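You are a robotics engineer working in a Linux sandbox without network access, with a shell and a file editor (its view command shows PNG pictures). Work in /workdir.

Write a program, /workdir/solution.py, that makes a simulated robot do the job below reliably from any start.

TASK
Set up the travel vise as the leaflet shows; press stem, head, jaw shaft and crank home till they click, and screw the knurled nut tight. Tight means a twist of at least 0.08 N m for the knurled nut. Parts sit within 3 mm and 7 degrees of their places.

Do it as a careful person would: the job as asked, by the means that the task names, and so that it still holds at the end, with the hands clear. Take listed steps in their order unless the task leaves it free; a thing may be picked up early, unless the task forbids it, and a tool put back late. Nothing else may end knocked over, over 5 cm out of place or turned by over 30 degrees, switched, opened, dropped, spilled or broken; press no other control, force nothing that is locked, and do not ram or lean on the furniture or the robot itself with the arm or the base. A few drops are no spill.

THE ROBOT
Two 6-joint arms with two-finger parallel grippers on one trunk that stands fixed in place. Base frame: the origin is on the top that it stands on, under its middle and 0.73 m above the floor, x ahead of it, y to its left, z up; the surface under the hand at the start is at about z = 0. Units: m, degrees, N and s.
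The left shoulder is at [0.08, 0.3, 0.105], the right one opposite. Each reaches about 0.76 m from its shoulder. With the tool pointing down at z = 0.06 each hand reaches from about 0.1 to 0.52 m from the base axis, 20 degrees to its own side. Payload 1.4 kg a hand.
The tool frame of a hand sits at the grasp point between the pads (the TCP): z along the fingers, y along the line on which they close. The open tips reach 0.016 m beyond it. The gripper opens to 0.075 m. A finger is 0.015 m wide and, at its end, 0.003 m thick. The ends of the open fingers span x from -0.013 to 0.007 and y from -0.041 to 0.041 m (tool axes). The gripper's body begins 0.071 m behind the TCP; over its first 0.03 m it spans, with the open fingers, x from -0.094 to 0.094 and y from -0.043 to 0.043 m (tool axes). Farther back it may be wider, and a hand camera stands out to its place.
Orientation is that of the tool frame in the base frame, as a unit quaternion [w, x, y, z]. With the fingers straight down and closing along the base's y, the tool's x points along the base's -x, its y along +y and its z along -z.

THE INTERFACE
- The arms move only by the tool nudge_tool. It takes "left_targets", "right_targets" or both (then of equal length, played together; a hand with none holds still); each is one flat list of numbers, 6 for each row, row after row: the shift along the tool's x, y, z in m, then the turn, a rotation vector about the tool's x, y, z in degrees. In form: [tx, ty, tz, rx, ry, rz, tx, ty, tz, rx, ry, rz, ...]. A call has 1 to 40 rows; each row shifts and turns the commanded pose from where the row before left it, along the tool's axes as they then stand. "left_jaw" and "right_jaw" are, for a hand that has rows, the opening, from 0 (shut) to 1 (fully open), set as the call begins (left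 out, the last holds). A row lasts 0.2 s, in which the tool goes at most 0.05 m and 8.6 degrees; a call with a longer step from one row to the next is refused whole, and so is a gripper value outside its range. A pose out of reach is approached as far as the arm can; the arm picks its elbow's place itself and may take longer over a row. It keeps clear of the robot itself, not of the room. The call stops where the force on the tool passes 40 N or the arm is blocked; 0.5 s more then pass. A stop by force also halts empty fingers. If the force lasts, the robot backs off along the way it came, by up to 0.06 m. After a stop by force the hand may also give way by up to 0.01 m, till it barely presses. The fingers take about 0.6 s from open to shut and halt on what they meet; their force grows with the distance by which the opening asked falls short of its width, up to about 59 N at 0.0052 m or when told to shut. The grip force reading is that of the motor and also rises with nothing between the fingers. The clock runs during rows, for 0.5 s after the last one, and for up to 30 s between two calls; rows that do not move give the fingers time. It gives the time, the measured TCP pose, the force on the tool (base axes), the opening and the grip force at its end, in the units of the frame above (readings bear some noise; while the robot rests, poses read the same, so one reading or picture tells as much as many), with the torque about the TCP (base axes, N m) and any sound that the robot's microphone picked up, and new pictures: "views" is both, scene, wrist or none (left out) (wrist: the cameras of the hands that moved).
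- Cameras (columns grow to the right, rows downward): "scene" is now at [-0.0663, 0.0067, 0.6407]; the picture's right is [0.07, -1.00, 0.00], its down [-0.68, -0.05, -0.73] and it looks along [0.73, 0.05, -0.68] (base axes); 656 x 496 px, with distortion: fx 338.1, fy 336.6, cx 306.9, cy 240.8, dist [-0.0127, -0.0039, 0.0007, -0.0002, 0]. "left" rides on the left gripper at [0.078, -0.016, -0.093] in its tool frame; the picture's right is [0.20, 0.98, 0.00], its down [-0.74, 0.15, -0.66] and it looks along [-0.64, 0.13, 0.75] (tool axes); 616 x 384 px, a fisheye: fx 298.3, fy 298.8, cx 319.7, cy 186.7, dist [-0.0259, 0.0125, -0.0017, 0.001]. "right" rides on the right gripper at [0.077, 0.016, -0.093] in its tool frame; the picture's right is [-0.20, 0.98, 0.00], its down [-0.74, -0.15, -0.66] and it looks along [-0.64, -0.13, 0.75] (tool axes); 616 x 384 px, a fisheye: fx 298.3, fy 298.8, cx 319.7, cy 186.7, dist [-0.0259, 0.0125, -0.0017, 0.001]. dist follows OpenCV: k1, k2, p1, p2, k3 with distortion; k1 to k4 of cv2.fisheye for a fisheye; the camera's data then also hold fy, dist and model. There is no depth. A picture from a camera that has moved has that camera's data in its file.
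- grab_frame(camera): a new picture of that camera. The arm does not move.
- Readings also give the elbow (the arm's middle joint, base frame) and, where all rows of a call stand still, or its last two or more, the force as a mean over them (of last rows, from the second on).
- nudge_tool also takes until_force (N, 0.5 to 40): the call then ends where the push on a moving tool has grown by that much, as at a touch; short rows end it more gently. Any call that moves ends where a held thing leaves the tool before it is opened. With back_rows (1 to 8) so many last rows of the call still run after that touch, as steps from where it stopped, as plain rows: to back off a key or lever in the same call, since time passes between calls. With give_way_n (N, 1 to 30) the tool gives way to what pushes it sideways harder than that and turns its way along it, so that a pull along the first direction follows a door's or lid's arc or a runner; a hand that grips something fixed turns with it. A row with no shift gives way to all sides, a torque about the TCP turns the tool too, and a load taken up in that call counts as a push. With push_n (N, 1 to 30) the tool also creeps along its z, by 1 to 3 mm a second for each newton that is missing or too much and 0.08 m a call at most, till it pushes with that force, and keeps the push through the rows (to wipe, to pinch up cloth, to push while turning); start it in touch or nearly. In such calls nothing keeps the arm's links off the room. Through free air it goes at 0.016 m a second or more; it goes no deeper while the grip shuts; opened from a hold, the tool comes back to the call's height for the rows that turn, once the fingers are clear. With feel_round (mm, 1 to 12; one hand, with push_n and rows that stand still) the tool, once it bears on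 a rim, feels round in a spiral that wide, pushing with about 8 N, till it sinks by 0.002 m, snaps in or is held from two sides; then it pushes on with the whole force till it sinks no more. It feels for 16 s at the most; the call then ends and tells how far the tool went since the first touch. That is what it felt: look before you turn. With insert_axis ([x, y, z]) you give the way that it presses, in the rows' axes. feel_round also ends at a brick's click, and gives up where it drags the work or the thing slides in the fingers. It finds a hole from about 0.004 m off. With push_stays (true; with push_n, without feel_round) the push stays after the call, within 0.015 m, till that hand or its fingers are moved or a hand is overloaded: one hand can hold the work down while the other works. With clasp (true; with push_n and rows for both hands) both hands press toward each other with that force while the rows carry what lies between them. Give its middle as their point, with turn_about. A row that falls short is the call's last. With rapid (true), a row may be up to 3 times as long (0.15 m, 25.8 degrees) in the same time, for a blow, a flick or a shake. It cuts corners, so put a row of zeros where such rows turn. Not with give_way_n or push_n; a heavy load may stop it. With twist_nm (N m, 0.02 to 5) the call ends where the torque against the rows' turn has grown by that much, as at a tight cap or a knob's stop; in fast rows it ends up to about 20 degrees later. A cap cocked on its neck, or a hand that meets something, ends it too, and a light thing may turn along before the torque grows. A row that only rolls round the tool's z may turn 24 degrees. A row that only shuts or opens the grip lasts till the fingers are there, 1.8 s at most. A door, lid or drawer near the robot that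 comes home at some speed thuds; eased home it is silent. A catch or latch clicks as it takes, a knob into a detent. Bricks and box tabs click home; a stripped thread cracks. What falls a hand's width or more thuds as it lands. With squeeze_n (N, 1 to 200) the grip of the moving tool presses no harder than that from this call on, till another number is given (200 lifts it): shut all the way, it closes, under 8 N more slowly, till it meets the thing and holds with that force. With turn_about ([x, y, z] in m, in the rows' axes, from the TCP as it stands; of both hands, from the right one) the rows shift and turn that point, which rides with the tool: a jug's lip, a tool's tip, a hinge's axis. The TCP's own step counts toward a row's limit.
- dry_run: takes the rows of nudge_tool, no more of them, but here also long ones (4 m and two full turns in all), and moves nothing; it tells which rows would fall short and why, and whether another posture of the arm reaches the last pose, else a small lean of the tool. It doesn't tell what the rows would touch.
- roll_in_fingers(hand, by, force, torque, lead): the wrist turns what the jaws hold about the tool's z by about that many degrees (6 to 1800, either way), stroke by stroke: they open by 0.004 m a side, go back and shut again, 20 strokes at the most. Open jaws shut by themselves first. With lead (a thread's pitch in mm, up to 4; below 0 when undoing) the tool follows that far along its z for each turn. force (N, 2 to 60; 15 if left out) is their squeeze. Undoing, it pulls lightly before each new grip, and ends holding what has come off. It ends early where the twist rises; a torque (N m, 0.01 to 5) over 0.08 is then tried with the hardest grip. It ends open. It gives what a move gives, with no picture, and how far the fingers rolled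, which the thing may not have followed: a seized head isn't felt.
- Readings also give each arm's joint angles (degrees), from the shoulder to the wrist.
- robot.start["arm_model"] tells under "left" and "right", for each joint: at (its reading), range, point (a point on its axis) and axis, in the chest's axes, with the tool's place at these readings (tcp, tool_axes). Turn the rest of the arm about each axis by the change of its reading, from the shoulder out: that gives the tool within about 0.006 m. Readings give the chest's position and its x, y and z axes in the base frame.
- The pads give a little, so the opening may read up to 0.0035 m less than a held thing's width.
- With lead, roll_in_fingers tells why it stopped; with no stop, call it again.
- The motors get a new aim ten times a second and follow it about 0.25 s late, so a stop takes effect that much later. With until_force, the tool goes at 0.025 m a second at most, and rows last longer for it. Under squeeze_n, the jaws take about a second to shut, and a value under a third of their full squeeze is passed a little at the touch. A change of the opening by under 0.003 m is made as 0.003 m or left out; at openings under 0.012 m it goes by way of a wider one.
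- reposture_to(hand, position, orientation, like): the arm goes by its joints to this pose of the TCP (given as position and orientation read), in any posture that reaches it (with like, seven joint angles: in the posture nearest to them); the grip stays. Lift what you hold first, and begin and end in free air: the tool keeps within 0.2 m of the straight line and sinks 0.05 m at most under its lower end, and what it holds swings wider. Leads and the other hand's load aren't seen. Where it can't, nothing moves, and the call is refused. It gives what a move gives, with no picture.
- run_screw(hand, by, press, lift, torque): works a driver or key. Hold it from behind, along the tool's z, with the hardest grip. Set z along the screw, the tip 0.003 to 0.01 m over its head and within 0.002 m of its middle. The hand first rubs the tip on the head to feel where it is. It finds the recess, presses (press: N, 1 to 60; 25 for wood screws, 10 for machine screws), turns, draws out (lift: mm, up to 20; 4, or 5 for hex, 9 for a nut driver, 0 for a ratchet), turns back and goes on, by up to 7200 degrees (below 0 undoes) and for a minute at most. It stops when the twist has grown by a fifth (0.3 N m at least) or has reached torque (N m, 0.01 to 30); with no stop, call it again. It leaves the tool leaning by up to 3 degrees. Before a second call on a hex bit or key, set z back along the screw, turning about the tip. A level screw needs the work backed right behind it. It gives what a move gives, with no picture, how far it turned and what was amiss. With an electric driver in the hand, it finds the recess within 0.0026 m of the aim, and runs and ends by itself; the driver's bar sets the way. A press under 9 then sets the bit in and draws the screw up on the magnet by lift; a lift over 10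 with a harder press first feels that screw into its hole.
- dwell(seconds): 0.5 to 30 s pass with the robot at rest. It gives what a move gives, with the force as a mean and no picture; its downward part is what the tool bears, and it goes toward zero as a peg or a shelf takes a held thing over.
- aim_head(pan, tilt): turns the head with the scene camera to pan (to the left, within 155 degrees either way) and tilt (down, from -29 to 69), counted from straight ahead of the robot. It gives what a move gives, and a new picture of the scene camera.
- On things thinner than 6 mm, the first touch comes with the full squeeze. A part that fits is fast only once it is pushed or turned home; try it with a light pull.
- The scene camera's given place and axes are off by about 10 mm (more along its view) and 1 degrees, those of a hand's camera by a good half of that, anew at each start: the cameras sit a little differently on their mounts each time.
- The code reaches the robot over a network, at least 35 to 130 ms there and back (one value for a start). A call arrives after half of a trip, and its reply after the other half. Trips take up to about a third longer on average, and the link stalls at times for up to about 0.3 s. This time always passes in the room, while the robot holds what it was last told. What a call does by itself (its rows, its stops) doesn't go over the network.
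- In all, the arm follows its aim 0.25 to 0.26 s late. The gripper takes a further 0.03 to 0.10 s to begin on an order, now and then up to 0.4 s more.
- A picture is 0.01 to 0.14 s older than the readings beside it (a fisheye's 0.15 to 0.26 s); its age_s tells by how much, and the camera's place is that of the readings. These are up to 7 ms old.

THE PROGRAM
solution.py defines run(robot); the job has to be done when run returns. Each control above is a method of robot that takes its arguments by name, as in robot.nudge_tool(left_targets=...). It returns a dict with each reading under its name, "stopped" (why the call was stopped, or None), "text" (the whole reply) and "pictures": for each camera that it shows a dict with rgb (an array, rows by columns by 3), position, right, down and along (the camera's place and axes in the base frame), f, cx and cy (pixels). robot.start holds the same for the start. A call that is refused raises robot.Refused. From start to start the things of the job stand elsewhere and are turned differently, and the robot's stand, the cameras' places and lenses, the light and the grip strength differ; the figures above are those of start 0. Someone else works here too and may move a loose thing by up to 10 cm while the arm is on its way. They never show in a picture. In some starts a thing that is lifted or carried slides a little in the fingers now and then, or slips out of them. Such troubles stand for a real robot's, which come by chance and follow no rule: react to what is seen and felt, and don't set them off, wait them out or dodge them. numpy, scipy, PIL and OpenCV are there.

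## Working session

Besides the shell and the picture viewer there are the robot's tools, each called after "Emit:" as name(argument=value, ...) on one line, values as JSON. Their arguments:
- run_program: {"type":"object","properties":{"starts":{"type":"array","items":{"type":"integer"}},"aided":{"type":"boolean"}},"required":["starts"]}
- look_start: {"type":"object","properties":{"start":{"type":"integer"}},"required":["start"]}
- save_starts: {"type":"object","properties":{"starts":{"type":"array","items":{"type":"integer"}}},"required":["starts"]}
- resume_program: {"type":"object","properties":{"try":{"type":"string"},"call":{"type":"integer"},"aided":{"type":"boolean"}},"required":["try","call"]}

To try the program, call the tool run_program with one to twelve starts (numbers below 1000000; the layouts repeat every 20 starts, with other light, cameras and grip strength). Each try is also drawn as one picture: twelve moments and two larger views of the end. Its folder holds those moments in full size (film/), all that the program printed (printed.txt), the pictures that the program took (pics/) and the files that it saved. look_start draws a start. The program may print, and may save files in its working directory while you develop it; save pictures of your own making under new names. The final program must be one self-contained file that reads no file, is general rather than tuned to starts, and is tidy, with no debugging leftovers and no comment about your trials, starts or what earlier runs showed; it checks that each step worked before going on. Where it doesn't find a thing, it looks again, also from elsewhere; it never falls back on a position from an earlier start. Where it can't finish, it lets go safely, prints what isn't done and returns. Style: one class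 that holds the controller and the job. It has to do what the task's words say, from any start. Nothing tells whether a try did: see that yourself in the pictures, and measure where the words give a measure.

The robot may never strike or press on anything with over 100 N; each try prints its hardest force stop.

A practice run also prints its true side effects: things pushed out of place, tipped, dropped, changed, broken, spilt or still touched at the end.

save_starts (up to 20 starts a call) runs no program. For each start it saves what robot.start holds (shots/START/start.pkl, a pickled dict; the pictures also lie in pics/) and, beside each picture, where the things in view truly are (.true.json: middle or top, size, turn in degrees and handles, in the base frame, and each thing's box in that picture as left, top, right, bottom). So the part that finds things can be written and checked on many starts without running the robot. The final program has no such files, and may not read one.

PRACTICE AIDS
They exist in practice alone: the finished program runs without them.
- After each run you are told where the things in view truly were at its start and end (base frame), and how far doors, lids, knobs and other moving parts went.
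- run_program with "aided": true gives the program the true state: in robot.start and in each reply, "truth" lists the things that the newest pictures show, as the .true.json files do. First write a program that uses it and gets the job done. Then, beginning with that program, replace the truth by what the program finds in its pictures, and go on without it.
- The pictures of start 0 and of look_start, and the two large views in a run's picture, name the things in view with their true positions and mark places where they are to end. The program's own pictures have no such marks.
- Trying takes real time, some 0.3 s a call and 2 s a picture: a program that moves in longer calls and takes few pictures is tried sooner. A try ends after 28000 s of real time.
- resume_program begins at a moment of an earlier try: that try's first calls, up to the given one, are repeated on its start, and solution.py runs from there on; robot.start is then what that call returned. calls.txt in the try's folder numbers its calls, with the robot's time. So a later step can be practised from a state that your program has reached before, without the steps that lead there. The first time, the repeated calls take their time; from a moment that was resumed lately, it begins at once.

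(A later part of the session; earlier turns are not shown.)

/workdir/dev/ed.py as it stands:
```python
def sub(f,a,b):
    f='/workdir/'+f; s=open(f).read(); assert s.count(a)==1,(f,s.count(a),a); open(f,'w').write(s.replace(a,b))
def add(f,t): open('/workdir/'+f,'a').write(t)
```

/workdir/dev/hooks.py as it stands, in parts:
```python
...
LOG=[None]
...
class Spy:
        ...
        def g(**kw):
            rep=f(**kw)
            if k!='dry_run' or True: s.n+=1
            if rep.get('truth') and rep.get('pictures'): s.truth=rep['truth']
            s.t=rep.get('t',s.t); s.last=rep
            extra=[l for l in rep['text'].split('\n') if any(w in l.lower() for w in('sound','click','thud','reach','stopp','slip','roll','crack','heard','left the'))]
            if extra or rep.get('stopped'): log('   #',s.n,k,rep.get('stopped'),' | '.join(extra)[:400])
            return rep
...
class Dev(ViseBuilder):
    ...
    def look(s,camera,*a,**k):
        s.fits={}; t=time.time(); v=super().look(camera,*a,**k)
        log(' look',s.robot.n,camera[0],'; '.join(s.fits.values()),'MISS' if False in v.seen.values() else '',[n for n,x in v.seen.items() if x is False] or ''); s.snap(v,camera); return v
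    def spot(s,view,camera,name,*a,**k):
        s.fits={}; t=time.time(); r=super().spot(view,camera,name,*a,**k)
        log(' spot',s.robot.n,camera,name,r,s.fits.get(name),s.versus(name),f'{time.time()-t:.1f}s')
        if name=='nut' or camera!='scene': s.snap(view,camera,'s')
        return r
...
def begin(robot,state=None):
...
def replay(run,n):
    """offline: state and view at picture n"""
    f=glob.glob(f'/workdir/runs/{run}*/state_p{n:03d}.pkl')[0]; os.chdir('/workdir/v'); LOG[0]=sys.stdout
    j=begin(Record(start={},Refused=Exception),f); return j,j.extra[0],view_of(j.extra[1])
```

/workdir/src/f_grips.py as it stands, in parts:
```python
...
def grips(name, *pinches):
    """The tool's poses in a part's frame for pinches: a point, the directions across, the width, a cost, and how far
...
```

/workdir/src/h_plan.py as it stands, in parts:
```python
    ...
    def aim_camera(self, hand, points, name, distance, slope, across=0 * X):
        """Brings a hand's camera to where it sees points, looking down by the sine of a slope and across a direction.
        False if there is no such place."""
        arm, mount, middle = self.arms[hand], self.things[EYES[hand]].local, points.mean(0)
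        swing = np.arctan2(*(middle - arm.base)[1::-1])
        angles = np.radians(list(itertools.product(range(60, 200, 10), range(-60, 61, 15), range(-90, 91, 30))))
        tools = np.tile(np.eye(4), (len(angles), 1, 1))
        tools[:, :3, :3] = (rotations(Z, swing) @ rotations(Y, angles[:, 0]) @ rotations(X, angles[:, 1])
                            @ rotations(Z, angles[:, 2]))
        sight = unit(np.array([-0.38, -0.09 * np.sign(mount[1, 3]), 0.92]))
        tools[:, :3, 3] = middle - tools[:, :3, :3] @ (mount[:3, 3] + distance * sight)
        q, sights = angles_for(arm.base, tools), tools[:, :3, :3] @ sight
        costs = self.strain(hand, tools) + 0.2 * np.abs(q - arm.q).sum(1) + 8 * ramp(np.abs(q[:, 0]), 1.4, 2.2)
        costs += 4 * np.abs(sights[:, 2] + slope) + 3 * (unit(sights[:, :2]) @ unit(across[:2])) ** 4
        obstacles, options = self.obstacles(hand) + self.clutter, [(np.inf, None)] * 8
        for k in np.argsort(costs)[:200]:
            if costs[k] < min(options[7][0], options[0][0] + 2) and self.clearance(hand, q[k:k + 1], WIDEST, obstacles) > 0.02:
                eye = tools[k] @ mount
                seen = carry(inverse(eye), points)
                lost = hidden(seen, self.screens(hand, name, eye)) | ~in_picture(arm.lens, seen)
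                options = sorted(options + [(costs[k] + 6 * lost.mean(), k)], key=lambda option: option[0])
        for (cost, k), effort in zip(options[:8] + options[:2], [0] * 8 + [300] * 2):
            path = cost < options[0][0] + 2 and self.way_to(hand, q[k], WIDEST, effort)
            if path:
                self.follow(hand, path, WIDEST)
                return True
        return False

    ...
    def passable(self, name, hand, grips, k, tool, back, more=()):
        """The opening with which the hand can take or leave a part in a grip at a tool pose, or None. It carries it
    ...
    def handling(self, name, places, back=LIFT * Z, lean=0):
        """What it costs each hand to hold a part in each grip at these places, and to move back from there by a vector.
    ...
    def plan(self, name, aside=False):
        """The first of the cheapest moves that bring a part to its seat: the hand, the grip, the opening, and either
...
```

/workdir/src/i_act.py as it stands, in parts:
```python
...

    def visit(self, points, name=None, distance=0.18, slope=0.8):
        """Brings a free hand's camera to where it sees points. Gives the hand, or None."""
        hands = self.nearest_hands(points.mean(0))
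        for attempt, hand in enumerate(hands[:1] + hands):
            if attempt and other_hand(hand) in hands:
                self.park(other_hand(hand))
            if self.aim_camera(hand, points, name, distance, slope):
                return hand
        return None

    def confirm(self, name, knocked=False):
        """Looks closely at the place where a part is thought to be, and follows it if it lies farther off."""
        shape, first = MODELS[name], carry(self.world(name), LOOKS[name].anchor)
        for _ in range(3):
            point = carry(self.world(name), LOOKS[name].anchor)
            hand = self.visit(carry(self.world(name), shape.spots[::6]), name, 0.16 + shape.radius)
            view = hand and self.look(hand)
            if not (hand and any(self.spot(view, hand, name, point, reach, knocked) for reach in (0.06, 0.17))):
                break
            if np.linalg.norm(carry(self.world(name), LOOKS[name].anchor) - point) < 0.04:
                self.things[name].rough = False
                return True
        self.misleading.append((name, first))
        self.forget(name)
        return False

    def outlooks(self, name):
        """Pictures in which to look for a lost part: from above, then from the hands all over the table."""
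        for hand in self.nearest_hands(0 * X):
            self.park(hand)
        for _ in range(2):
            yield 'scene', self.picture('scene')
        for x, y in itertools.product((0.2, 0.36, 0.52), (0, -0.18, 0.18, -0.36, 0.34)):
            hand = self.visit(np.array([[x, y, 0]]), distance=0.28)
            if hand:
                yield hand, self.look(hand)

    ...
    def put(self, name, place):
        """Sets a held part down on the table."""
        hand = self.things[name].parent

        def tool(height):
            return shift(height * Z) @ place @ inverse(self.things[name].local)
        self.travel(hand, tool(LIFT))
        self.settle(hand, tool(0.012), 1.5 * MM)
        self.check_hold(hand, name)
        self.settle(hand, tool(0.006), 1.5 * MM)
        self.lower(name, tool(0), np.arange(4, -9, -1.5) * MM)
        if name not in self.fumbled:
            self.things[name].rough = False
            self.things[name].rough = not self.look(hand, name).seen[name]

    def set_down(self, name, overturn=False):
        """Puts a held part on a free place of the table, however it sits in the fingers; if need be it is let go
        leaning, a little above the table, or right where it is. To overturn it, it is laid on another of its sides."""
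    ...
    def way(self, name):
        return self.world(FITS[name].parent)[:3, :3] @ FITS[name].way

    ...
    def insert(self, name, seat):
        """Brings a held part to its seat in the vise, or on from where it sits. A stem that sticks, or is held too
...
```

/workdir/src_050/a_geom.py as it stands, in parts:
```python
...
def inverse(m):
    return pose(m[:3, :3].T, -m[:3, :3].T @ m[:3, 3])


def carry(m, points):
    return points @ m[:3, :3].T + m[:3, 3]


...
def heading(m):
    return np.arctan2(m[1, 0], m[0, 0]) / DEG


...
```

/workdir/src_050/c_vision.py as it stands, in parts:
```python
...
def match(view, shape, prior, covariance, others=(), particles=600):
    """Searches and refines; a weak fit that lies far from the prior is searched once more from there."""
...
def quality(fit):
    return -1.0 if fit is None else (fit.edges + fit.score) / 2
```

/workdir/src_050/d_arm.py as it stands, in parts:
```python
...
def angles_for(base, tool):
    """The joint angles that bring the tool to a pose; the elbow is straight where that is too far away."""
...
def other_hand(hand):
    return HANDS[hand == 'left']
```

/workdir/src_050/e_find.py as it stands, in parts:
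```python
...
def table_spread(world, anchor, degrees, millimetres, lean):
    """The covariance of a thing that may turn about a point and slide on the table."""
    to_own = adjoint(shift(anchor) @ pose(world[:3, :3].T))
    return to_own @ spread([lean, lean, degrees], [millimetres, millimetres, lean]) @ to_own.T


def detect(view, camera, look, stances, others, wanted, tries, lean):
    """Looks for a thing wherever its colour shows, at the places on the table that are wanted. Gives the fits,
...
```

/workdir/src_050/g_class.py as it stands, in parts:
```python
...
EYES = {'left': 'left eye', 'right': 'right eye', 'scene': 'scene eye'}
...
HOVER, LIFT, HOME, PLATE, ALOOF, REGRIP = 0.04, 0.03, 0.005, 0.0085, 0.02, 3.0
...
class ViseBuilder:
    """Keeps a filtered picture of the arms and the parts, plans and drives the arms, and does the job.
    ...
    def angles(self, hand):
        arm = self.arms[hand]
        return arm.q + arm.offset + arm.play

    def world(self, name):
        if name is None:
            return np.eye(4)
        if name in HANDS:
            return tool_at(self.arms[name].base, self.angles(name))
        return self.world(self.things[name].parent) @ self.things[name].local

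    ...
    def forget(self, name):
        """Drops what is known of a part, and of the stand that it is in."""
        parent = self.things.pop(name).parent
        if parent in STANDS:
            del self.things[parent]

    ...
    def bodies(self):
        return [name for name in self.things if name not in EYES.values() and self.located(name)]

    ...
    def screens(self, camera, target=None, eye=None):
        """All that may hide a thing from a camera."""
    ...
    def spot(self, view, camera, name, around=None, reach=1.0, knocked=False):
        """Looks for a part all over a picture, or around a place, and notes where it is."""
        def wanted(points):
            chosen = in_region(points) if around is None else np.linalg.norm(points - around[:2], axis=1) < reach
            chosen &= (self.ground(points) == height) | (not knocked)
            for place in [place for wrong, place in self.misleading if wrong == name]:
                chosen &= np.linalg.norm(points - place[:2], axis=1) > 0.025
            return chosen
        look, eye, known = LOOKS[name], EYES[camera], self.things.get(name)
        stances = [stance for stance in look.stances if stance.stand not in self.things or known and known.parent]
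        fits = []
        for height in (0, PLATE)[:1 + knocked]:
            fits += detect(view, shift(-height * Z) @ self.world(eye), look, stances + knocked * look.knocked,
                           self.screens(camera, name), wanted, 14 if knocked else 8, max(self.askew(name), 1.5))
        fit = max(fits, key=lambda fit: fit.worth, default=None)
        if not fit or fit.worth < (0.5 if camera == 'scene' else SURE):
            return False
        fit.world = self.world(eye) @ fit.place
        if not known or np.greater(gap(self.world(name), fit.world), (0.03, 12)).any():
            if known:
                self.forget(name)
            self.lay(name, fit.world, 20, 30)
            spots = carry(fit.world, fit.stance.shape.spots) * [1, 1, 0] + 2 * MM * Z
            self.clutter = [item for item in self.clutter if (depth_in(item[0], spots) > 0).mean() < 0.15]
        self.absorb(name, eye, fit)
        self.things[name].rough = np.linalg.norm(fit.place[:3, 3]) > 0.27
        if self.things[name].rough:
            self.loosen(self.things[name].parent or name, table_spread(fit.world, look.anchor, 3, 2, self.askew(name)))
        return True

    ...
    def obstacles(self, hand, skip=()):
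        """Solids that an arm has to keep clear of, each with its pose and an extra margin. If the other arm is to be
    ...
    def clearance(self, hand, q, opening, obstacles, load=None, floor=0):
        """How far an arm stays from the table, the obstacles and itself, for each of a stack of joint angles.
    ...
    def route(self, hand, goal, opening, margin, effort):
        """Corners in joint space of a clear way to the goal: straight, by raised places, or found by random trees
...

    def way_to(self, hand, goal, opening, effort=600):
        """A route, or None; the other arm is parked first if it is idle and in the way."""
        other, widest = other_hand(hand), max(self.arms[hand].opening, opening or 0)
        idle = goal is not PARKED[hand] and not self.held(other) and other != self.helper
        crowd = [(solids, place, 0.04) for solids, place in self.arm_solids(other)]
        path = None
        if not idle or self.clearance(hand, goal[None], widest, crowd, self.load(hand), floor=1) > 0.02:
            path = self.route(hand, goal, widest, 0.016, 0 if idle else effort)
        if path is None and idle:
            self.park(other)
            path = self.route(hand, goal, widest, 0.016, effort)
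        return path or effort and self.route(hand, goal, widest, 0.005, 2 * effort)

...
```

```bash
cd /workdir; sed -n '/checkpoint restheld/,/checkpoint rest /p' runs/051_start16/log.txt | cut -c1-200 | head -30; cat > dev/t35.py <<'F'
from hooks import *
os.chdir('/workdir/v'); LOG[0]=sys.stdout
j=begin(Record(start={},Refused=Exception),'/workdir/runs/051_start16/state_t324.pkl'); hand='right'; a=j.arms[hand]
path=[j.angles(hand)]+a.trail; print(np.round(np.array(path)/DEG))
ob=j.obstacles(hand)+j.clutter
for p,q in zip(path,path[1:]+[PARKED[hand]]):
    Q=np.linspace(p,q,14); print(np.round(j.clearance(hand,Q,.075,ob)*1000),np.round(j.clearance(hand,Q,.075,[])*1000).min(),[(i,round(j.clearance(hand,Q,.075,[o],floor=1).min()*1000)) for i,o in enumerate(ob) if j.clearance(hand,Q,.075,[o],floor=1).min()<.01],len(ob)-len(j.clutter))
print(j.bodies())
F
cd dev; python t35.py
```

```text
== checkpoint restheld call 295 t 374.8 offs [[-0.1, -0.1, -0.0, -1.5, -0.0, 0.6], [-2.0, 0.7, -1.1, 0.5, 0.6, 1.9]]
 high rest 245 3
 route right None 2.9s
 route right 4 5.9s
 look 304 l rest 74; pede 87; stem 75; slee 66 d0.5,0.4  
 look 305 r pede 90 d13.8,2.9; rest 87 d1.8,0.2; stem 82 d2.0,0.5; slee 66  
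 look 309 l rest 75; pede 87; stem 76; slee 70  
 look 310 r pede 94; rest 84; stem 80; slee 66  
  323 feed 52.8 52.8 51.1/1N 49.2/0N 47.3 at 47.3 side [-0.5, -0.3] rot [0.2, 0.2, -0.2]
 look 324 l rest 73; pede 84 d0.7,0.1; stem 78; slee 66  
 route right None 7.3s
 route right None 13.7s
TROUBLE 324 the right arm found no clear way travel < park < dismiss < insert < insert < mount
== checkpoint t324 call 324 t 415.9 offs [[-0.5, -0.2, -0.0, -1.5, 0.0, 0.6], [-2.5, 0.7, -0.4, 1.3, -0.0, 0.3]]
 look 329 l pede 83; stem 68 MISS ['rest', 'sleeve']
  329 left False at 47.1 side [0.0, 0.0] rot [0.0, 0.0, 0.0]
 look 332 r stem 61 d2.5,0.4; slee 50 d0.7,0.3  
PLAN rest left grip 13 seat 0 cost 0.0 open 46 q [-69.0, -8.0, 133.0, 5.0, 97.0, 7.0] -> [-69.0, -7.0, 133.0, 5.0, 96.0, 5.0] [180.0, -63.0, 69.0] 0.0s
 look 337 l rest 71 d2.0,1.8; pede 87; stem 62 d0.8,0.2; slee 79  
 look 340 l rest 70 d1.3,0.8; pede 83 d1.5,0.2; stem 70; slee 81  
 jaw 346 left 0 -> 21.3 58.3
 look 347 l rest 70 d1.7,1.1; pede 80 d0.6,0.1; stem 58; slee 75  
== checkpoint restheld call 347 t 462.2 offs [[-0.6, -0.2, 0.1, -1.7, 0.0, 0.7], [-2.4, 0.7, -0.5, 1.5, 0.0, 0.3]]
  349 feed 0.1 -0.0/1N at -0.0 side [-0.7, -0.1] rot [0.0, -0.3, 0.1]
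 look 355 l rest 70 d2.8,2.0; pede 89 d0.5,0.1; stem 66; slee 82  
  355 left True at 0.1 side [0.4, 0.1] rot [-0.1, 2.0, 0.4]
STEP rest True at [194.6, -126.3, 89.1] yaw -76.9 err [3.6, -3.3, 0.1] tyaw -76.0 tilt 2
== checkpoint rest call 355 t 470.2 offs [[-0.6, -0.2, 0.1, -1.7, 0.0, 0.6], [-2.4, 0.7, -0.5, 1.5, 0.0, 0.3]]
[[107. -57. 139.  59. 140.  62.]
 [ 66. -55. 116.  72. 109.  25.]
 [ 56. -46. 103.  80. 118.  34.]
 [-25. -25.  95.  75.  90.  -0.]]
[17. 16. 15. 12. 10.  7.  5.  4.  2.  1.  0. -0.  1.  4.] 6.0 [(0, 6), (1, 6), (2, 6), (3, 6), (4, 6), (5, 6), (6, 6), (7, 6), (8, 6), (9, 6), (10, 6), (11, 6), (12, 6), (13, 6), (14, 6), (15, 6), (16, 6), (17, 0), (18, 6), (19, 6), (20, 6), (21, 6), (22, 6), (23, 6), (24, 6), (25, 6), (26, 6), (27, 6), (28, 6)] 21
[ 4.  4.  5.  7.  8.  8.  9.  9. 10. 10. 10. 10. 12. 13.] 6.0 [(0, 6), (1, 6), (2, 6), (3, 6), (4, 6), (5, 6), (6, 6), (7, 6), (8, 6), (9, 6), (10, 6), (11, 6), (12, 6), (13, 6), (14, 6), (15, 6), (16, 6), (17, 4), (18, 6), (19, 6), (20, 6), (21, 6), (22, 6), (23, 6), (24, 6), (25, 6), (26, 6), (27, 6), (28, 6)] 21
[13. 17. 20. 22. 26. 30. 30. 30. 30. 30. 30. 30. 30. 30.] 13.0 [] 21
[30. 30. 30. 30. 30. 30. 30. 30. 30. 30. 30. 30. 30. 30.] 30.0 [] 21
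['leaflet 0', 'leaflet 1', 'pedestal', 'screen', 'rest', 'cradle', 'shaft', 'holder', 'stem', 'head', 'crank', 'nut', 'sleeve']
```

```bash
cd /workdir; sed -n '/checkpoint sleeve /,/checkpoint t342/p' runs/051_start14/log.txt | cut -c1-330; sed -n '/checkpoint nutheld/,/checkpoint nut /p' runs/051_start14/log.txt | cut -c1-150 | grep -v "^ look" | head -50
```

```text
== checkpoint sleeve call 336 t 448.5 offs [[-0.7, 0.1, -0.2, -0.0, -1.9, 0.6], [-1.0, 0.1, 0.2, 0.6, 0.0, 2.0]]
PLAN rest left grip 16 seat 0 cost 0.0 open 46 q [-80.0, -26.0, 148.0, 54.0, 70.0, -79.0] -> [-70.0, 14.0, 97.0, 49.0, 93.0, 9.0] [185.0, -58.0, 69.0] 0.0s
 look 339 l rest 85 d1.2,0.2; stem 77 d2.7,0.3; slee 77 d1.6,0.5  
 look 341 l rest 83 d0.7,0.1; pede 78 d1.7,0.2; stem 84; slee 83  
   # 342 nudge_tool None left hand out of reach, approached as far as the arm can: row 3 (row 3: the arm would meet the robot's body; short by 0.004 m and 0.0 degrees)
TROUBLE 342 a pose was out of reach drive < glide < reach_for < pick < fetch < mount
== checkpoint t342 call 342 t 459.0 offs [[-0.7, 0.1, -0.1, 0.0, -1.9, 0.5], [-1.0, 0.1, 0.1, 0.6, 0.0, 2.0]]
== checkpoint nutheld call 890 t 1139.7 offs [[-0.4, 0.1, -0.1, 0.2, -1.7, 0.6], [-0.5, 0.7, -0.5, 1.0, 0.2, 2.2]]
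  914 feed 6.3 6.2 6.2/1N 6.0/2N 6.1/2N at 6.1 side [-0.4, 0.4] rot [1.3, -1.6, -1.7]
  935 seek  at 6.8 side [-6.6, 1.8] rot [-0.9, -0.1, 2.6]
  941 feed 6.6 6.6/1N 6.5/2N 6.5/3N 6.8/4N 6.5/4N at 6.5 side [-3.7, 0.7] rot [2.0, 1.1, 0.3]
  thread False -90:6.6 80:6.4 80:6.6 80:10.1 80:13.1 0:13.6
  971 feed 6.0 5.9 5.8/1N 5.8/2N 6.0/2N at 6.0 side [1.2, 0.6] rot [2.2, -2.1, -1.9]
  992 seek  at 6.3 side [-6.0, 1.1] rot [-0.8, -1.1, 2.4]
  998 feed 6.4 6.5/1N 6.5/2N 6.2/3N 6.0/4N 5.9/4N at 5.9 side [-3.5, -0.1] rot [2.2, 0.7, 0.3]
  thread False -90:6.4 80:6.0 80:6.3 80:9.9 80:13.7 0:12.6
  1034 feed 5.8 5.7/1N 5.7/0N 5.6/1N 5.6/2N 5.9/2N at 5.9 side [-0.1, 1.2] rot [2.0, -1.4, -1.7]
  1058 seek  at 6.2 side [-6.0, 2.3] rot [-0.5, -0.5, -1.2]
  1064 feed 6.3 6.1/1N 6.1/2N 6.0/3N 6.1/4N 6.0/4N at 6.0 side [-3.3, 0.4] rot [2.1, 1.0, 0.3]
  thread False -90:6.1 80:5.7 80:6.0 80:10.7 80:12.0 0:13.0
TROUBLE 1073 the nut did not go in engage < insert < insert < mount
== checkpoint t1073 call 1073 t 1401.2 offs [[-0.4, 0.2, -0.2, 0.3, -1.7, 0.5], [-0.5, 0.8, -0.5, 1.0, 0.2, 2.2]]
 spot 1095 right nut True nut 88 d3.7,0.4 at [369.1, -101.2, 5.9] yaw 0.0 err [1.1, -1.2, -1.1] tyaw -45.0 tilt 0 0.2s
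PLAN nut right grip 125 seat 11 cost 1.7 open 42 q [35.0, 24.0, 98.0, 54.0, 80.0, -70.0] -> [61.0, 1.0, 94.0, 75.0, 90.0, 6.0] [188.0, -58.0, 145.0] 0
 jaw 1106 right 0 -> 16.8 53.3
== checkpoint nutheld call 1108 t 1440.0 offs [[-0.4, 0.2, -0.2, 0.3, -1.7, 0.5], [-0.5, 0.8, -0.6, 1.0, 0.2, 2.2]]
 high nut 225 3
  1129 feed 7.2 7.1 6.8/1N 6.8/2N 4.6/2N at 4.6 side [-0.9, 0.5] rot [1.5, -0.9, -1.9]
  thread True -90:3.7 80:2.6 80:2.8 80:3.1
  screw 111 steps range -90.0..70.0 T 0.040+-0.023 first [ 4.  2.  2.  1.  2. -1.  1.  8.] last [ 5.  6.  2.  2.  2. 13. 20. 25. -5.] L 0.35+-0.17 [ 0
  1353 left True at -0.1 side [-0.1, 0.4] rot [-0.7, -0.3, 0.2]
STEP nut True at [187.0, -57.8, 151.7] yaw -81.2 err [1.0, 0.2, 0.7] tyaw -101.0 tilt 1
== checkpoint nut call 1353 t 1816.4 offs [[-0.4, 0.2, -0.2, 0.3, -1.7, 0.5], [-0.5, 0.8, -0.6, 1.1, 0.2, 2.2]]
```

```bash
cd /workdir; sed -n '/checkpoint crank /,/thread/p' runs/051_start14/log.txt | cut -c1-190; cat dev/z.py; ls runs/051_start14/o09[0-4]*
```

```text
== checkpoint crank call 876 t 1118.4 offs [[-0.4, 0.1, -0.1, 0.2, -1.7, 0.6], [-0.5, 0.8, -0.5, 1.0, 0.2, 2.2]]
PLAN nut right grip 665 seat 9 cost 1.7 open 42 q [49.0, 48.0, 61.0, 62.0, 90.0, 3.0] -> [61.0, 1.0, 94.0, 75.0, 90.0, 5.0] [187.0, -57.0, 145.0] 0.1s
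 look 880 r nut 88 d2.0,0.4  
 look 883 r nut 86 d0.6,0.2  
 jaw 888 right 0 -> 16.5 54.0
 look 890 r nut 84  
== checkpoint nutheld call 890 t 1139.7 offs [[-0.4, 0.1, -0.1, 0.2, -1.7, 0.6], [-0.5, 0.7, -0.5, 1.0, 0.2, 2.2]]
 look 897 r nut 84; pede 89 d0.9,0.2; scre 73; rest 78; shaf 71; head 64; cran 82 d0.5,0.6; slee 76  
 look 898 l pede 85 d1.5,0.2; scre 75 d0.7,0.2; rest 76; shaf 68; head 62; cran 81 d0.2,0.8; slee 79  
 look 902 r nut 82; pede 87; scre 74; rest 81; shaf 74; head 61; cran 82; slee 79  
 look 903 l pede 86; scre 74; rest 80; head 66; cran 80; slee 80  
  914 feed 6.3 6.2 6.2/1N 6.0/2N 6.1/2N at 6.1 side [-0.4, 0.4] rot [1.3, -1.6, -1.7]
  935 seek  at 6.8 side [-6.6, 1.8] rot [-0.9, -0.1, 2.6]
  941 feed 6.6 6.6/1N 6.5/2N 6.5/3N 6.8/4N 6.5/4N at 6.5 side [-3.7, 0.7] rot [2.0, 1.1, 0.3]
 look 942 r nut 86; pede 87 d1.5,0.2; scre 79; rest 82; shaf 76; head 63; cran 78 d0.5,0.5; slee 76  
  thread False -90:6.6 80:6.4 80:6.6 80:10.1 80:13.1 0:13.6
"""zoomed overlay: z.py RUN part zoom n n ..  (raw | overlay) around part's point"""
import sys; sys.path.insert(0,'/workdir/dev')
from hooks import *
run,part,half,*ns=sys.argv[1:]; half=float(half); rows=[]
part,*pt=part.split(':'); pt=np.array([float(x) for x in pt[0].split(',')])*MM if pt else MODELS[part].middle
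for n in ns:
    j,c,v=replay(run,int(n)); ViseBuilder.look(j,c,view=v); back=inverse(j.world(EYES[c]))
    P=carry(back@j.world(part),pt); px=project(v,P); z=300/(half*MM/np.linalg.norm(P)*v.focal[0]); sg=-1 if v.fisheye else 1
    A=np.c_[np.eye(2)*z*sg,np.array([300,220])-px*z*sg]
    raw=cv2.warpAffine(gam(v.rgb[...,::-1],.6),A,(600,440),flags=cv2.INTER_CUBIC); im=raw.copy()
    for k,b in enumerate(j.bodies()):
        if b in LOOKS:
            o=outline(v,j.shape(b),back@j.world(b),j.screens(c,b))
            for p in o.pixels: cv2.circle(im,tuple(np.rint((A@np.r_[p,1])*16).astype(int)),18,[(0,255,0),(255,0,255),(0,255,255)][list(LOOKS).index(b)%3],-1,cv2.LINE_AA,4)
    cv2.putText(raw,n,(5,20),0,.7,(0,255,255),2); rows.append(np.hstack([raw,im]))
cv2.imwrite('/workdir/v/a.jpg',np.vstack(rows))
runs/051_start14/o091_left.jpg
```

```bash
cd /workdir; python dev/z.py 051_start14 nut 28 902 903 >/dev/null; echo ok
```

```text
ok
```

View /workdir/v/a.jpg

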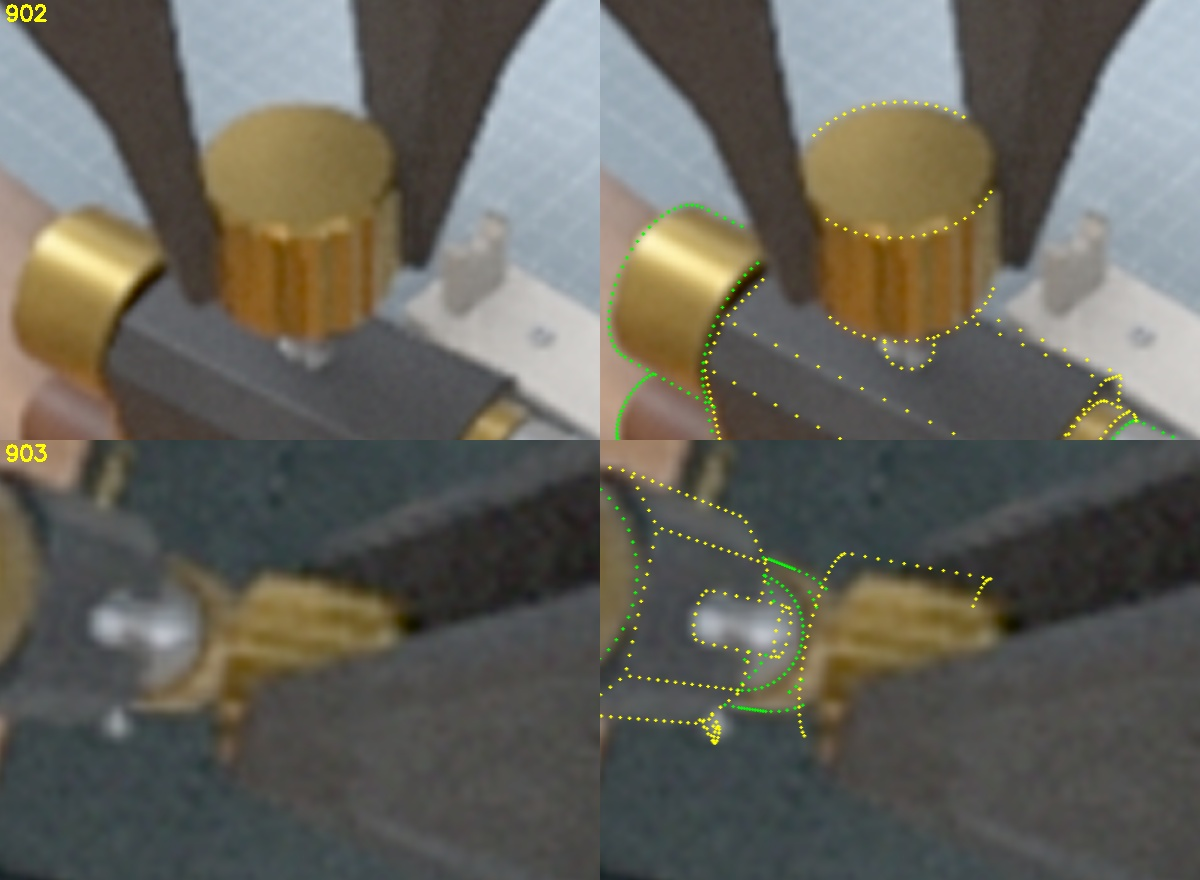

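```bash
cd /workdir; f(){ sed -n "/checkpoint $2 /,/checkpoint $3/p" runs/051_start$1/log.txt | grep -v "^ jaw\|^ look\|^==" | cut -c1-190 | head -${4:-12}; echo; }; f 19 stem sleeveheld; f 19 head shaftheld; f 12 shaft crankheld; f 11 overview set_ped 5; f 10 shaft crankheld; f 1 overview set_ped 9; grep "spot.*scene" runs/051_start19/log.txt | head -9 | cut -c1-150
```

```text
 spot 139 left sleeve True slee 81 d2.6,8.3 at [473.5, 158.7, 18.0] yaw 69.1 err [-0.5, -3.3, -0.0] tyaw 68.0 tilt 0 0.3s
PLAN sleeve NONE
 settle 140 143 [-0.2, 0.4, 0.2, 1.5, 0.9, 1.2]
 spot 170 left sleeve True slee 85 d1.8,0.8 at [421.0, 50.5, 17.2] yaw 0.5 err [-2.0, -3.5, -0.8] tyaw 1.0 tilt 0 0.3s
PLAN sleeve left grip 16 seat 3 cost 0.0 open 46 q [-33.0, 34.0, 81.0, 54.0, 107.0, 55.0] -> [-72.0, 15.0, 102.0, 43.0, 91.0, 4.0] [177.0, -59.0, 32.0] 0.1s

 spot 545 left shaft False None at [302.0, 16.1, 24.0] yaw -92.4 err [-3.0, -3.9, 0.0] tyaw 90.0 tilt 90 2.4s
 spot 545 left shaft False None at [302.0, 16.1, 24.0] yaw -92.4 err [-3.0, -3.9, 0.0] tyaw 90.0 tilt 90 1.2s
 spot 547 scene shaft False None  2.8s
 spot 548 scene shaft False None  2.0s
 spot 550 left shaft False None  0.5s
 spot 552 right shaft False None  0.6s
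 spot 554 left shaft False None  3.1s
 spot 556 right shaft False None  0.5s
 spot 560 right shaft False None  0.8s
 spot 563 left shaft False None  1.3s
 spot 565 right shaft False None  0.6s
 spot 567 left shaft False None  0.6s

PLAN crank NONE
 spot 636 left crank True cran 84 d3.2,1.1 at [220.9, 201.0, 10.9] yaw -80.4 err [-2.1, 2.0, -1.1] tyaw -119.0 tilt 0 1.3s
PLAN crank left grip 10 seat 0 cost 0.2 open 44 q [-6.0, -7.0, 139.0, 52.0, 100.0, -66.0] -> [-65.0, -30.0, 159.0, -29.0, 102.0, 1.0] [180.0, -40.0, 134.0] 0.1s

 spot 4 right rest True rest 75 d3.2,1.0 at [193.5, -143.1, 22.0] yaw 20.5 err [4.5, 23.9, -1.0] tyaw 18.0 tilt 0 1.1s
 spot 6 right rest True rest 83 d1.0,0.3 at [185.4, -174.8, 22.0] yaw 14.3 err [-1.6, 5.2, -1.0] tyaw 15.0 tilt 0 0.6s
PLAN rest NONE
 spot 32 left rest True rest 82 d18.5,7.0 at [321.3, 50.6, 17.5] yaw 148.5 err [3.3, 1.6, -5.5] tyaw 149.0 tilt 0 1.2s
PLAN rest left grip 54 seat None cost 3.0 open 46 q [-42.0, 44.0, 67.0, 66.0, 88.0, -10.0] -> [-89.0, -24.0, 148.0, 56.0, 90.0, 91.0] [107.0, 150.0, 0.0] 1.1s

 spot 563 left crank True cran 85 d4.7,0.5 at [288.4, 191.6, 6.3] yaw 9.3 err [4.4, 3.6, -1.7] tyaw -81.0 tilt 90 0.8s
PLAN crank left grip 97 seat None cost 13.3 open 38 q [-23.0, -2.0, 130.0, 45.0, 100.0, 57.0] -> [-28.0, 6.0, 121.0, 41.0, 97.0, 31.0] [323.0, 168.0, 10.0] 1.0s
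PLAN crank left grip 276 seat None cost 9.7 open 72 q [-53.0, 8.0, 133.0, 36.0, 60.0, 97.0] -> [-39.0, -17.0, 146.0, 22.0, 82.0, -14.0] [259.0, 139.0, 5.0] 1.2s
 settle 596 599 [0.3, 0.1, 0.1, -0.3, -1.1, 1.7]
PLAN crank left grip 9 seat None cost 3.3 open 44 q [-48.0, 5.0, 125.0, 50.0, 90.0, 70.0] -> [-68.0, -7.0, 136.0, 51.0, 90.0, 52.0] [163.0, 138.0, 0.0] 1.6s
PLAN crank left grip 10 seat 0 cost 0.3 open 44 q [-74.0, 1.0, 131.0, 55.0, 83.0, 45.0] -> [-63.0, -30.0, 160.0, -29.0, 104.0, 2.0] [186.0, -36.0, 134.0] 0.0s

 spot 3 scene sleeve False None  1.5s
 spot 4 scene sleeve False None  0.6s
 spot 6 left sleeve False None  0.8s
 spot 8 right sleeve False None  0.4s
 spot 10 left sleeve True slee 72 d1.8,1.8 at [219.1, 301.7, 18.0] yaw -10.8 err [14.1, 8.7, -0.0] tyaw 168.0 tilt 0 0.3s
 spot 12 left sleeve True slee 79 d1.8,0.5 at [206.2, 302.6, 18.0] yaw 75.9 err [1.2, 9.6, -0.0] tyaw 168.0 tilt 0 0.2s
 spot 14 right rest True rest 86 d4.8,3.5 at [225.1, -192.2, 22.0] yaw -19.8 err [13.1, -7.2, -1.0] tyaw -19.0 tilt 0 0.6s
PLAN rest left grip 16 seat None cost 3.0 open 46 q [-79.0, 46.0, 64.0, 60.0, 73.0, -58.0] -> [-58.0, -20.0, 144.0, 55.0, 70.0, -88.0] [165.0, 168.0, 0.0] 0.3s
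PLAN rest right grip 16 seat None cost 3.0 open 46 q [61.0, -23.0, 146.0, 54.0, 110.0, 81.0] -> [79.0, 43.0, 69.0, 55.0, 105.0, 47.0] [165.0, 168.0, 0.0] 0.3s

 spot 2 scene pedestal True pede 86 d0.8,0.1 at [340.0, 209.3, 16.0] yaw -17.1 err [7.0, -0.7, -0.0] tyaw -17.0 tilt 0 2.1s
 spot 2 scene screen True scre 63 d0.6,0.1 at [433.1, -132.7, 32.6] yaw 2.2 err [5.1, 3.3, -0.4] tyaw 3.0 tilt 0 0.5s
 spot 2 scene rest True rest 75 at [241.7, -128.3, 22.0] yaw 13.7 err [6.7, 3.7, -1.0] tyaw 14.0 tilt 0 0.8s
 spot 2 scene shaft True shaf 57 at [311.2, 21.8, 24.0] yaw -91.7 err [6.2, 1.8, 0.0] tyaw 90.0 tilt 90 3.9s
 spot 2 scene stem True stem 59 d1.2,1.3 at [490.8, 218.4, 60.0] yaw 87.4 err [5.8, -1.6, 0.0] tyaw -90.0 tilt 0 1.0s
 spot 2 scene head True head 58 d0.2,0.9 at [569.9, 292.5, 11.0] yaw -34.0 err [1.9, -4.5, -0.0] tyaw -27.0 tilt 90 14.8s
 spot 2 scene crank True cran 53 at [488.1, 162.9, 8.3] yaw 118.8 err [4.1, -156.1, 0.3] tyaw 168.0 tilt 90 6.0s
 spot 2 scene sleeve True slee 50 d2.1,0.7 at [479.0, 161.1, 18.0] yaw 60.9 err [5.0, -0.9, -0.0] tyaw 68.0 tilt 0 1.4s
 spot 2 scene nut True nut 81 at [357.6, -1.7, 6.8] yaw 5.1 err [4.6, 1.3, -0.2] tyaw 36.0 tilt 0 0.9s
```

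```bash
cd /workdir; cat dev/m.py | head -20; python dev/m.py 051_start19 545 547; sed -n "/checkpoint head /,/checkpoint shaftheld/p" runs/051_start19/log.txt | grep "shaft True" | cut -c1-150; cat > dev/t36.py <<'F'
from hooks import *
j,c,v=replay('051_start19',545); ViseBuilder.look(j,c,view=v)
point=carry(j.world('shaft'),LOOKS['shaft'].anchor); look=LOOKS['shaft']
for f in detect(v,j.world(EYES[c]),look,look.stances,j.screens(c,'shaft'),lambda p:np.linalg.norm(p-point[:2],axis=1)<.06,8,1.5):
    W=j.world(EYES[c])@f.place; print(np.round(W[:3,3]*1000),round(heading(W)),f'worth {f.worth:.2f} q {quality(f):.2f} e {f.edges:.2f} s {f.score:.2f} share {f.seen.share:.2f}')
F
cd dev; python t36.py
```

```text
"""montage: m.py run n n n ... (overlay numbers)"""
import sys,glob,cv2,numpy as np
import os
if os.path.exists('/workdir/v/a.jpg'): os.remove('/workdir/v/a.jpg')
d=glob.glob(f'/workdir/runs/{sys.argv[1]}*')[0]; ims=[]
for n in sys.argv[2:]:
    f=sorted(glob.glob(f'{d}/o{int(n):03d}_*.jpg'))
    if not f: continue
    f=f[-1]; im=cv2.imread(f)
    if 'scene' in f: im=cv2.resize(im,(1016,768))[:,108:908]
    else: im=im[:,216:1016]
    im=cv2.resize(im,(600,576),interpolation=cv2.INTER_AREA); cv2.putText(im,n,(5,20),0,.7,(0,255,255),2); ims.append(im)
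c=min(3,len(ims)) if len(ims)!=4 else 2
while len(ims)%c: ims.append(ims[0]*0)
cv2.imwrite('/workdir/v/a.jpg',np.vstack([np.hstack(ims[i:i+c]) for i in range(0,len(ims),c)]))
 spot 586 scene shaft True shaf 54 at [301.1, 16.5, 24.3] yaw -91.7 err [-3.9, -3.5, 0.3] tyaw 90.0 tilt 90 2.8s
 spot 588 left shaft True shaf 71 d1.9,2.9 at [300.1, 15.3, 23.4] yaw -91.4 err [-4.9, -4.7, -0.6] tyaw 90.0 tilt 90 1.1s
[301.  27.  25.] -92 worth 0.54 q 0.54 e 0.49 s 0.58 share 1.00
[296.  28.  23.] -86 worth 0.38 q 0.38 e 0.28 s 0.49 share 1.00
[305. -41.  24.] 98 worth 0.26 q 0.26 e 0.20 s 0.32 share 0.86
[334. -35.  24.] 95 worth 0.21 q 0.29 e 0.19 s 0.38 share 0.99
[336.  33.  24.] -96 worth 0.16 q 0.32 e 0.23 s 0.41 share 1.00
[316.  33.  24.] -68 worth 0.13 q 0.28 e 0.17 s 0.39 share 1.00
[300.  19.  24.] -35 worth 0.09 q 0.23 e 0.09 s 0.36 share 1.00
[353.  24.  24.] -132 worth 0.08 q 0.24 e 0.12 s 0.35 share 1.00
```

View /workdir/v/a.jpg

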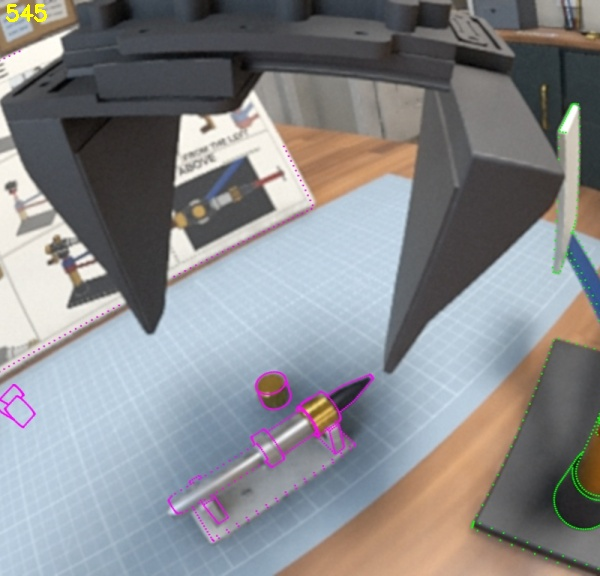

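```bash
cd /workdir; cat > dev/t36.py <<'F'
from hooks import *
import hooks
j0,c,v=replay('051_start19',588); ViseBuilder.look(j0,c,view=v); ViseBuilder.spot(j0,v,c,'shaft'); T=j0.world('shaft'); print(T[:3,3])
look=LOOKS['shaft']
for n in (545,547,548,550,552,554,556,560,563,565,567,586):
    j,c,v=replay('051_start19',n); ViseBuilder.look(j,c,view=v); E=j.world(EYES[c]); S=j.screens(c,'shaft')
    m=match(v,look.stances[0].shape,inverse(E)@T,table_spread(T,look.anchor,5,4,1.5),S)
    out=f'{n} {c} d {np.linalg.norm(E[:3,3]-T[:3,3]):.2f} true q {quality(m):.2f} share {m and m.seen.share:.2f} |' if m else f'{n} {c} none'
    for f in detect(v,E,look,look.stances,S,in_region,8,1.5)[:2]:
        W=E@f.place; out+=f' {np.round(W[:2,3]*1000)} {round(heading(W))} worth {f.worth:.2f} q {quality(f):.2f};'
    print(out)
F
cd dev; python t36.py
```

```text
[0.3  0.02 0.02]
545 left d 0.22 true q 0.54 share 1.00 | [301.  27.] -92 worth 0.54 q 0.54; [482. 250.] 94 worth 0.26 q 0.33;
547 scene d 0.71 true q 0.55 share 1.00 | [301.  25.] -93 worth 0.58 q 0.58; [302.  26.] -94 worth 0.57 q 0.57;
548 scene d 0.71 true q 0.54 share 1.00 | [301.  25.] -92 worth 0.56 q 0.56; [302.  26.] -94 worth 0.56 q 0.56;
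550 left d 0.30 true q 0.70 share 0.78 | [303.  26.] -93 worth 0.69 q 0.69; [295.  27.] -85 worth 0.46 q 0.46;
552 right d 0.36 true q 0.62 share 0.38 | [311. -52.] 63 worth 0.29 q 0.29; [359. -17.] -179 worth 0.25 q 0.28;
554 left d 0.34 true q 0.61 share 1.00 | [302.  33.] -93 worth 0.49 q 0.49; [300.  27.] -92 worth 0.45 q 0.61;
556 right none [ 255. -563.] -2 worth 0.19 q 0.21; [ 296. -610.] 94 worth 0.00 q 0.12;
560 right d 0.31 true q 0.56 share 0.44 | [463. 268.] 56 worth 0.15 q 0.23; [493. 329.] -119 worth 0.15 q 0.27;
563 left d 0.23 true q 0.74 share 1.00 | [300.  25.] -91 worth 0.74 q 0.74; [301.  25.] -92 worth 0.73 q 0.73;
565 right none [442. 261.] -8 worth 0.35 q 0.40; [452. 285.] -34 worth 0.35 q 0.38;
567 left d 0.31 true q 0.68 share 0.12 | [330.  45.] -84 worth 0.30 q 0.30; [313.  42.] -54 worth 0.29 q 0.29;
586 scene d 0.71 true q 0.53 share 1.00 | [300.  25.] -92 worth 0.56 q 0.56; [301.  26.] -94 worth 0.55 q 0.55;
```

```bash
cd /workdir; cat > /tmp/e1.py <<'F'
import sys; sys.path.insert(0,'/workdir/dev')
from ed import *
sub('src/g_class.py',"""        fits = []
        for height in (0, PLATE)[:1 + knocked]:""","""        fits, knocked = [], knocked or not stances
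        for height in (0, PLATE)[:1 + knocked]:""")
sub('src/g_class.py','''    def way_to(self, hand, goal, opening, effort=600):
        """A route, or None; the other arm is parked first if it is idle and in the way."""
        other, widest = other_hand(hand), max(self.arms[hand].opening, opening or 0)
''','''    def way_to(self, hand, goal, opening, effort=600, needed=True):
        """A route, or None; the other arm is parked first if it is idle and in the way. One that is needed may be
        narrow."""
        other, width = other_hand(hand), opening or self.arms[hand].opening
''')
s=open('src/g_class.py').read().replace('widest','width'); open('src/g_class.py','w').write(s)
sub('src/g_class.py',"return path or effort and self.route(hand, goal, width, 0.005, 2 * effort)","return path or needed and self.route(hand, goal, width, 0.005, 2 * effort)")
sub('src/h_plan.py',"""zip(options[:8] + options[:2], [0] * 8 + [300] * 2):
            path = cost < options[0][0] + 2 and self.way_to(hand, q[k], WIDEST, effort)""","""zip(options[:8] + options[:4], [0] * 8 + [400] * 4):
            path = cost < np.inf and self.way_to(hand, q[k], WIDEST, effort, False)""")
sub('src/h_plan.py',"min(options[7][0], options[0][0] + 2)","min(options[7][0], options[0][0] + 3)")
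sub('src/i_act.py',"def visit(self, points, name=None, distance=0.18, slope=0.8):","def visit(self, points, name=None, distance=0.18, slope=0.8, across=0 * X):")
sub('src/i_act.py',"if self.aim_camera(hand, points, name, distance, slope):","if self.aim_camera(hand, points, name, distance, slope, across):")
s=open('src/i_act.py').read()
a=s.index('    def confirm'); b=s.index('    def outlooks')
s=s[:a]+'''    def confirm(self, name, knocked=False):
        """Looks closely at the place where a part is thought to be, from two sides if need be, and follows it if it
        lies farther off. What was taken for another part in the same place is forgotten."""
        shape, first, across = MODELS[name], carry(self.world(name), LOOKS[name].anchor), 0 * X
        for _ in range(4):
            point, points = carry(self.world(name), LOOKS[name].anchor), carry(self.world(name), shape.spots[::6])
            hand = self.visit(points, name, 0.16 + shape.radius, 0.8, across)
            view = hand and self.look(hand)
            if not (hand and any(self.spot(view, hand, name, point, reach, knocked) for reach in (0.06, 0.17))):
                if not hand or across.any():
                    break
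                across = point - self.world(EYES[hand])[:3, 3]
            elif np.linalg.norm(carry(self.world(name), LOOKS[name].anchor) - point) < 0.04:
                self.things[name].rough = False
                for other in [other for other in LOOKS if other in self.things and self.things[other].rough]:
                    if np.linalg.norm(carry(self.world(other), LOOKS[other].anchor) - point) < 0.015:
                        self.forget(other)
                return True
        self.misleading.append((name, first))
        self.forget(name)
        return False

'''+s[b:]
open('src/i_act.py','w').write(s)
sub('src/g_class.py',"for place in [place for wrong, place in self.misleading if wrong == name]:","for place in [place for wrong, place in self.misleading if wrong == name and camera == 'scene']:")
sub('src/i_act.py',"""        if name not in self.fumbled:
            self.things[name].rough = False
            self.things[name].rough = not self.look(hand, name).seen[name]
""","""        if name not in self.fumbled:
            self.things[name].rough = False
            if not self.look(hand, name).seen[name]:
                self.things[name].rough = True
                self.fumbled.add(name)
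""")
F
python /tmp/e1.py; cat > dev/t37.py <<'F'
from hooks import *
os.chdir('/workdir/v'); LOG[0]=sys.stdout
run,tag,n=sys.argv[1:]
j=begin(Record(start={},Refused=Exception),f'/workdir/runs/{run}/state_{tag}.pkl')
W=j.world(n); print(np.round(W[:3,3]*1000),W[2,:3],heading(W),j.things[n].rough)
first=j.handling(n,W[None]); g=GRIPS[n]
for h,hand in enumerate(HANDS):
    for k in np.argsort(first.costs[0,h])[:5]:
        if first.costs[0,h,k]==np.inf: continue
        T=first.tool(0,k); q=angles_for(j.arms[hand].base,T); ob=j.obstacles(hand,(n,other_hand(hand)))+j.clutter; own=j.clearance(hand,q[None],g.widths[k]+.012,[],floor=1)[0]
        print(hand,k,first.costs[0,h,k].round(1),np.round(q/DEG),j.passable(n,hand,g,k,T,LIFT*Z),round(own*1000),[(i,round(c*1000)) for i,o in enumerate(ob) if (c:=j.clearance(hand,q[None],g.widths[k]+.012,[o],floor=1)[0])<min(.004,own)],len(ob)-len(j.clutter))
print([(b,np.round(j.world(b)[:2,3]*1000).tolist()) for b in j.bodies()]); print([np.round(c[0][0].middle[:2]*1000).tolist() for c in j.clutter]); j.plan(n)
F
cd dev; python t37.py 051_start12 shaft crank; grep "PLAN crank" ../runs/051_start12/log.txt
```

```text
[335.   5.  -3.] [-1.   -0.01 -0.  ] -85.71387947412902 False
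[('leaflet 0', [550.0, 338.0]), ('leaflet 1', [558.0, -220.0]), ('pedestal', [185.0, -61.0]), ('screen', [186.0, -60.0]), ('rest', [185.0, -61.0]), ('cradle', [305.0, -221.0]), ('shaft', [191.0, -82.0]), ('head', [186.0, -61.0]), ('crank', [335.0, 5.0]), ('nut', [582.0, 24.0]), ('holder', [488.0, -32.0]), ('stem', [184.0, -60.0]), ('sleeve', [185.0, -60.0])]
[[290.0, 392.0], [298.0, 285.0], [294.0, 337.0], [311.0, 194.0], [316.0, 109.0], [319.0, 485.0], [394.0, 111.0], [403.0, 186.0], [445.0, 492.0], [474.0, 120.0], [484.0, 201.0]]
PLAN crank NONE
PLAN crank right grip 276 seat None cost 9.9 open 72 q [39.0, 39.0, 87.0, 74.0, 68.0, 46.0] -> [41.0, 28.0, 93.0, 56.0, 60.0, -85.0] [335.0, 4.0, 5.0] 5.5s
PLAN crank NONE
PLAN crank left grip 10 seat 0 cost 0.2 open 44 q [-6.0, -7.0, 139.0, 52.0, 100.0, -66.0] -> [-65.0, -30.0, 159.0, -29.0, 102.0, 1.0] [180.0, -40.0, 134.0] 0.1s
```

```bash
cd /workdir; cat > dev/t38.py <<'F'
from hooks import *
j,c,v=replay('051_start17',622); ViseBuilder.look(j,c,view=v); ViseBuilder.spot(j,v,c,'head',carry(j.world('head'),LOOKS['head'].anchor),.06,True); j.things['head'].rough=False
P=j.passable
def spy(name,hand,grips,k,tool,back,more=()):
    r=P(name,hand,grips,k,tool,back,more); W=tool@inverse(grips.poses[k]); L.append((hand,k,np.round(W[:3,3]*1000,1).tolist(),np.round(W[2,:3],2).tolist(),round(heading(W)),np.round(angles_for(j.arms[hand].base,tool)/DEG).tolist(),r)); return r
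j.passable=spy; L=[]; j.plan('head')
for l in L[-8:]: print(l)
W=j.world('head'); print(len(L),np.round(W,3)); first=j.handling('head',W[None])
for h in (0,1): print([(k,round(float(first.costs[0,h,k]),1)) for k in np.argsort(first.costs[0,h])[:12]])
F
cd dev; python t38.py
```

```text
PLAN head left grip 79 seat None cost 10.8 open 65 q [-18.0, 3.0, 125.0, 45.0, 109.0, 70.0] -> [-18.0, 3.0, 125.0, 46.0, 109.0, 71.0] [319.0, 195.0, 11.0] 1.9s
('left', np.int64(79), [318.1, 195.4, 10.1], [0.0, 1.0, 0.0], 0, [-18.0, 3.0, 125.0, 45.0, 109.0, 70.0], np.float64(0.065))
('left', np.int64(79), [171.1, 145.1, 11.0], [0.0, 1.0, 0.0], 30, [-53.0, -25.0, 148.0, 37.0, 92.0, 6.0], None)
('right', np.int64(131), [171.1, 145.1, 11.0], [0.0, 1.0, 0.0], 30, [68.0, 27.0, 100.0, 26.0, 60.0, -44.0], np.float64(0.065))
('right', np.int64(131), [170.9, 151.2, 29.3], [0.0, 0.17, 0.98], -120, [58.0, 46.0, 77.0, 60.0, 50.0, 87.0], np.float64(0.065))
('left', np.int64(16), [170.8, 151.3, 27.8], [0.0, 0.0, 1.0], -120, [-48.0, -20.0, 140.0, 54.0, 109.0, 71.0], np.float64(0.046))
('left', np.int64(16), [183.8, -60.5, 135.1], [0.0, -0.01, 1.0], -76, [-71.0, 14.0, 84.0, 61.0, 92.0, 5.0], np.float64(0.046))
('left', np.int64(79), [318.5, 195.2, 11.0], [0.0, 1.0, 0.0], 0, [-18.0, 3.0, 125.0, 46.0, 109.0, 71.0], np.float64(0.065))
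('right', np.int64(131), [318.5, 195.2, 11.0], [0.0, 1.0, 0.0], 0, [58.0, 44.0, 74.0, 27.0, 70.0, -26.0], np.float64(0.065))
8 [[ 1.   -0.    0.    0.32]
 [ 0.    0.   -1.    0.2 ]
 [ 0.    1.    0.    0.01]
 [ 0.    0.    0.    1.  ]]
[(np.int64(80), 0.0), (np.int64(81), 0.0), (np.int64(82), 0.0), (np.int64(79), 0.0), (np.int64(136), 0.0), (np.int64(135), 0.1), (np.int64(137), 0.3), (np.int64(83), 0.3), (np.int64(134), 0.4), (np.int64(78), 0.6), (np.int64(138), 1.0), (np.int64(133), 1.1)]
[(np.int64(132), 0.6), (np.int64(0), inf), (np.int64(2), inf), (np.int64(1), inf), (np.int64(4), inf), (np.int64(5), inf), (np.int64(6), inf), (np.int64(3), inf), (np.int64(8), inf), (np.int64(9), inf), (np.int64(10), inf), (np.int64(11), inf)]
```

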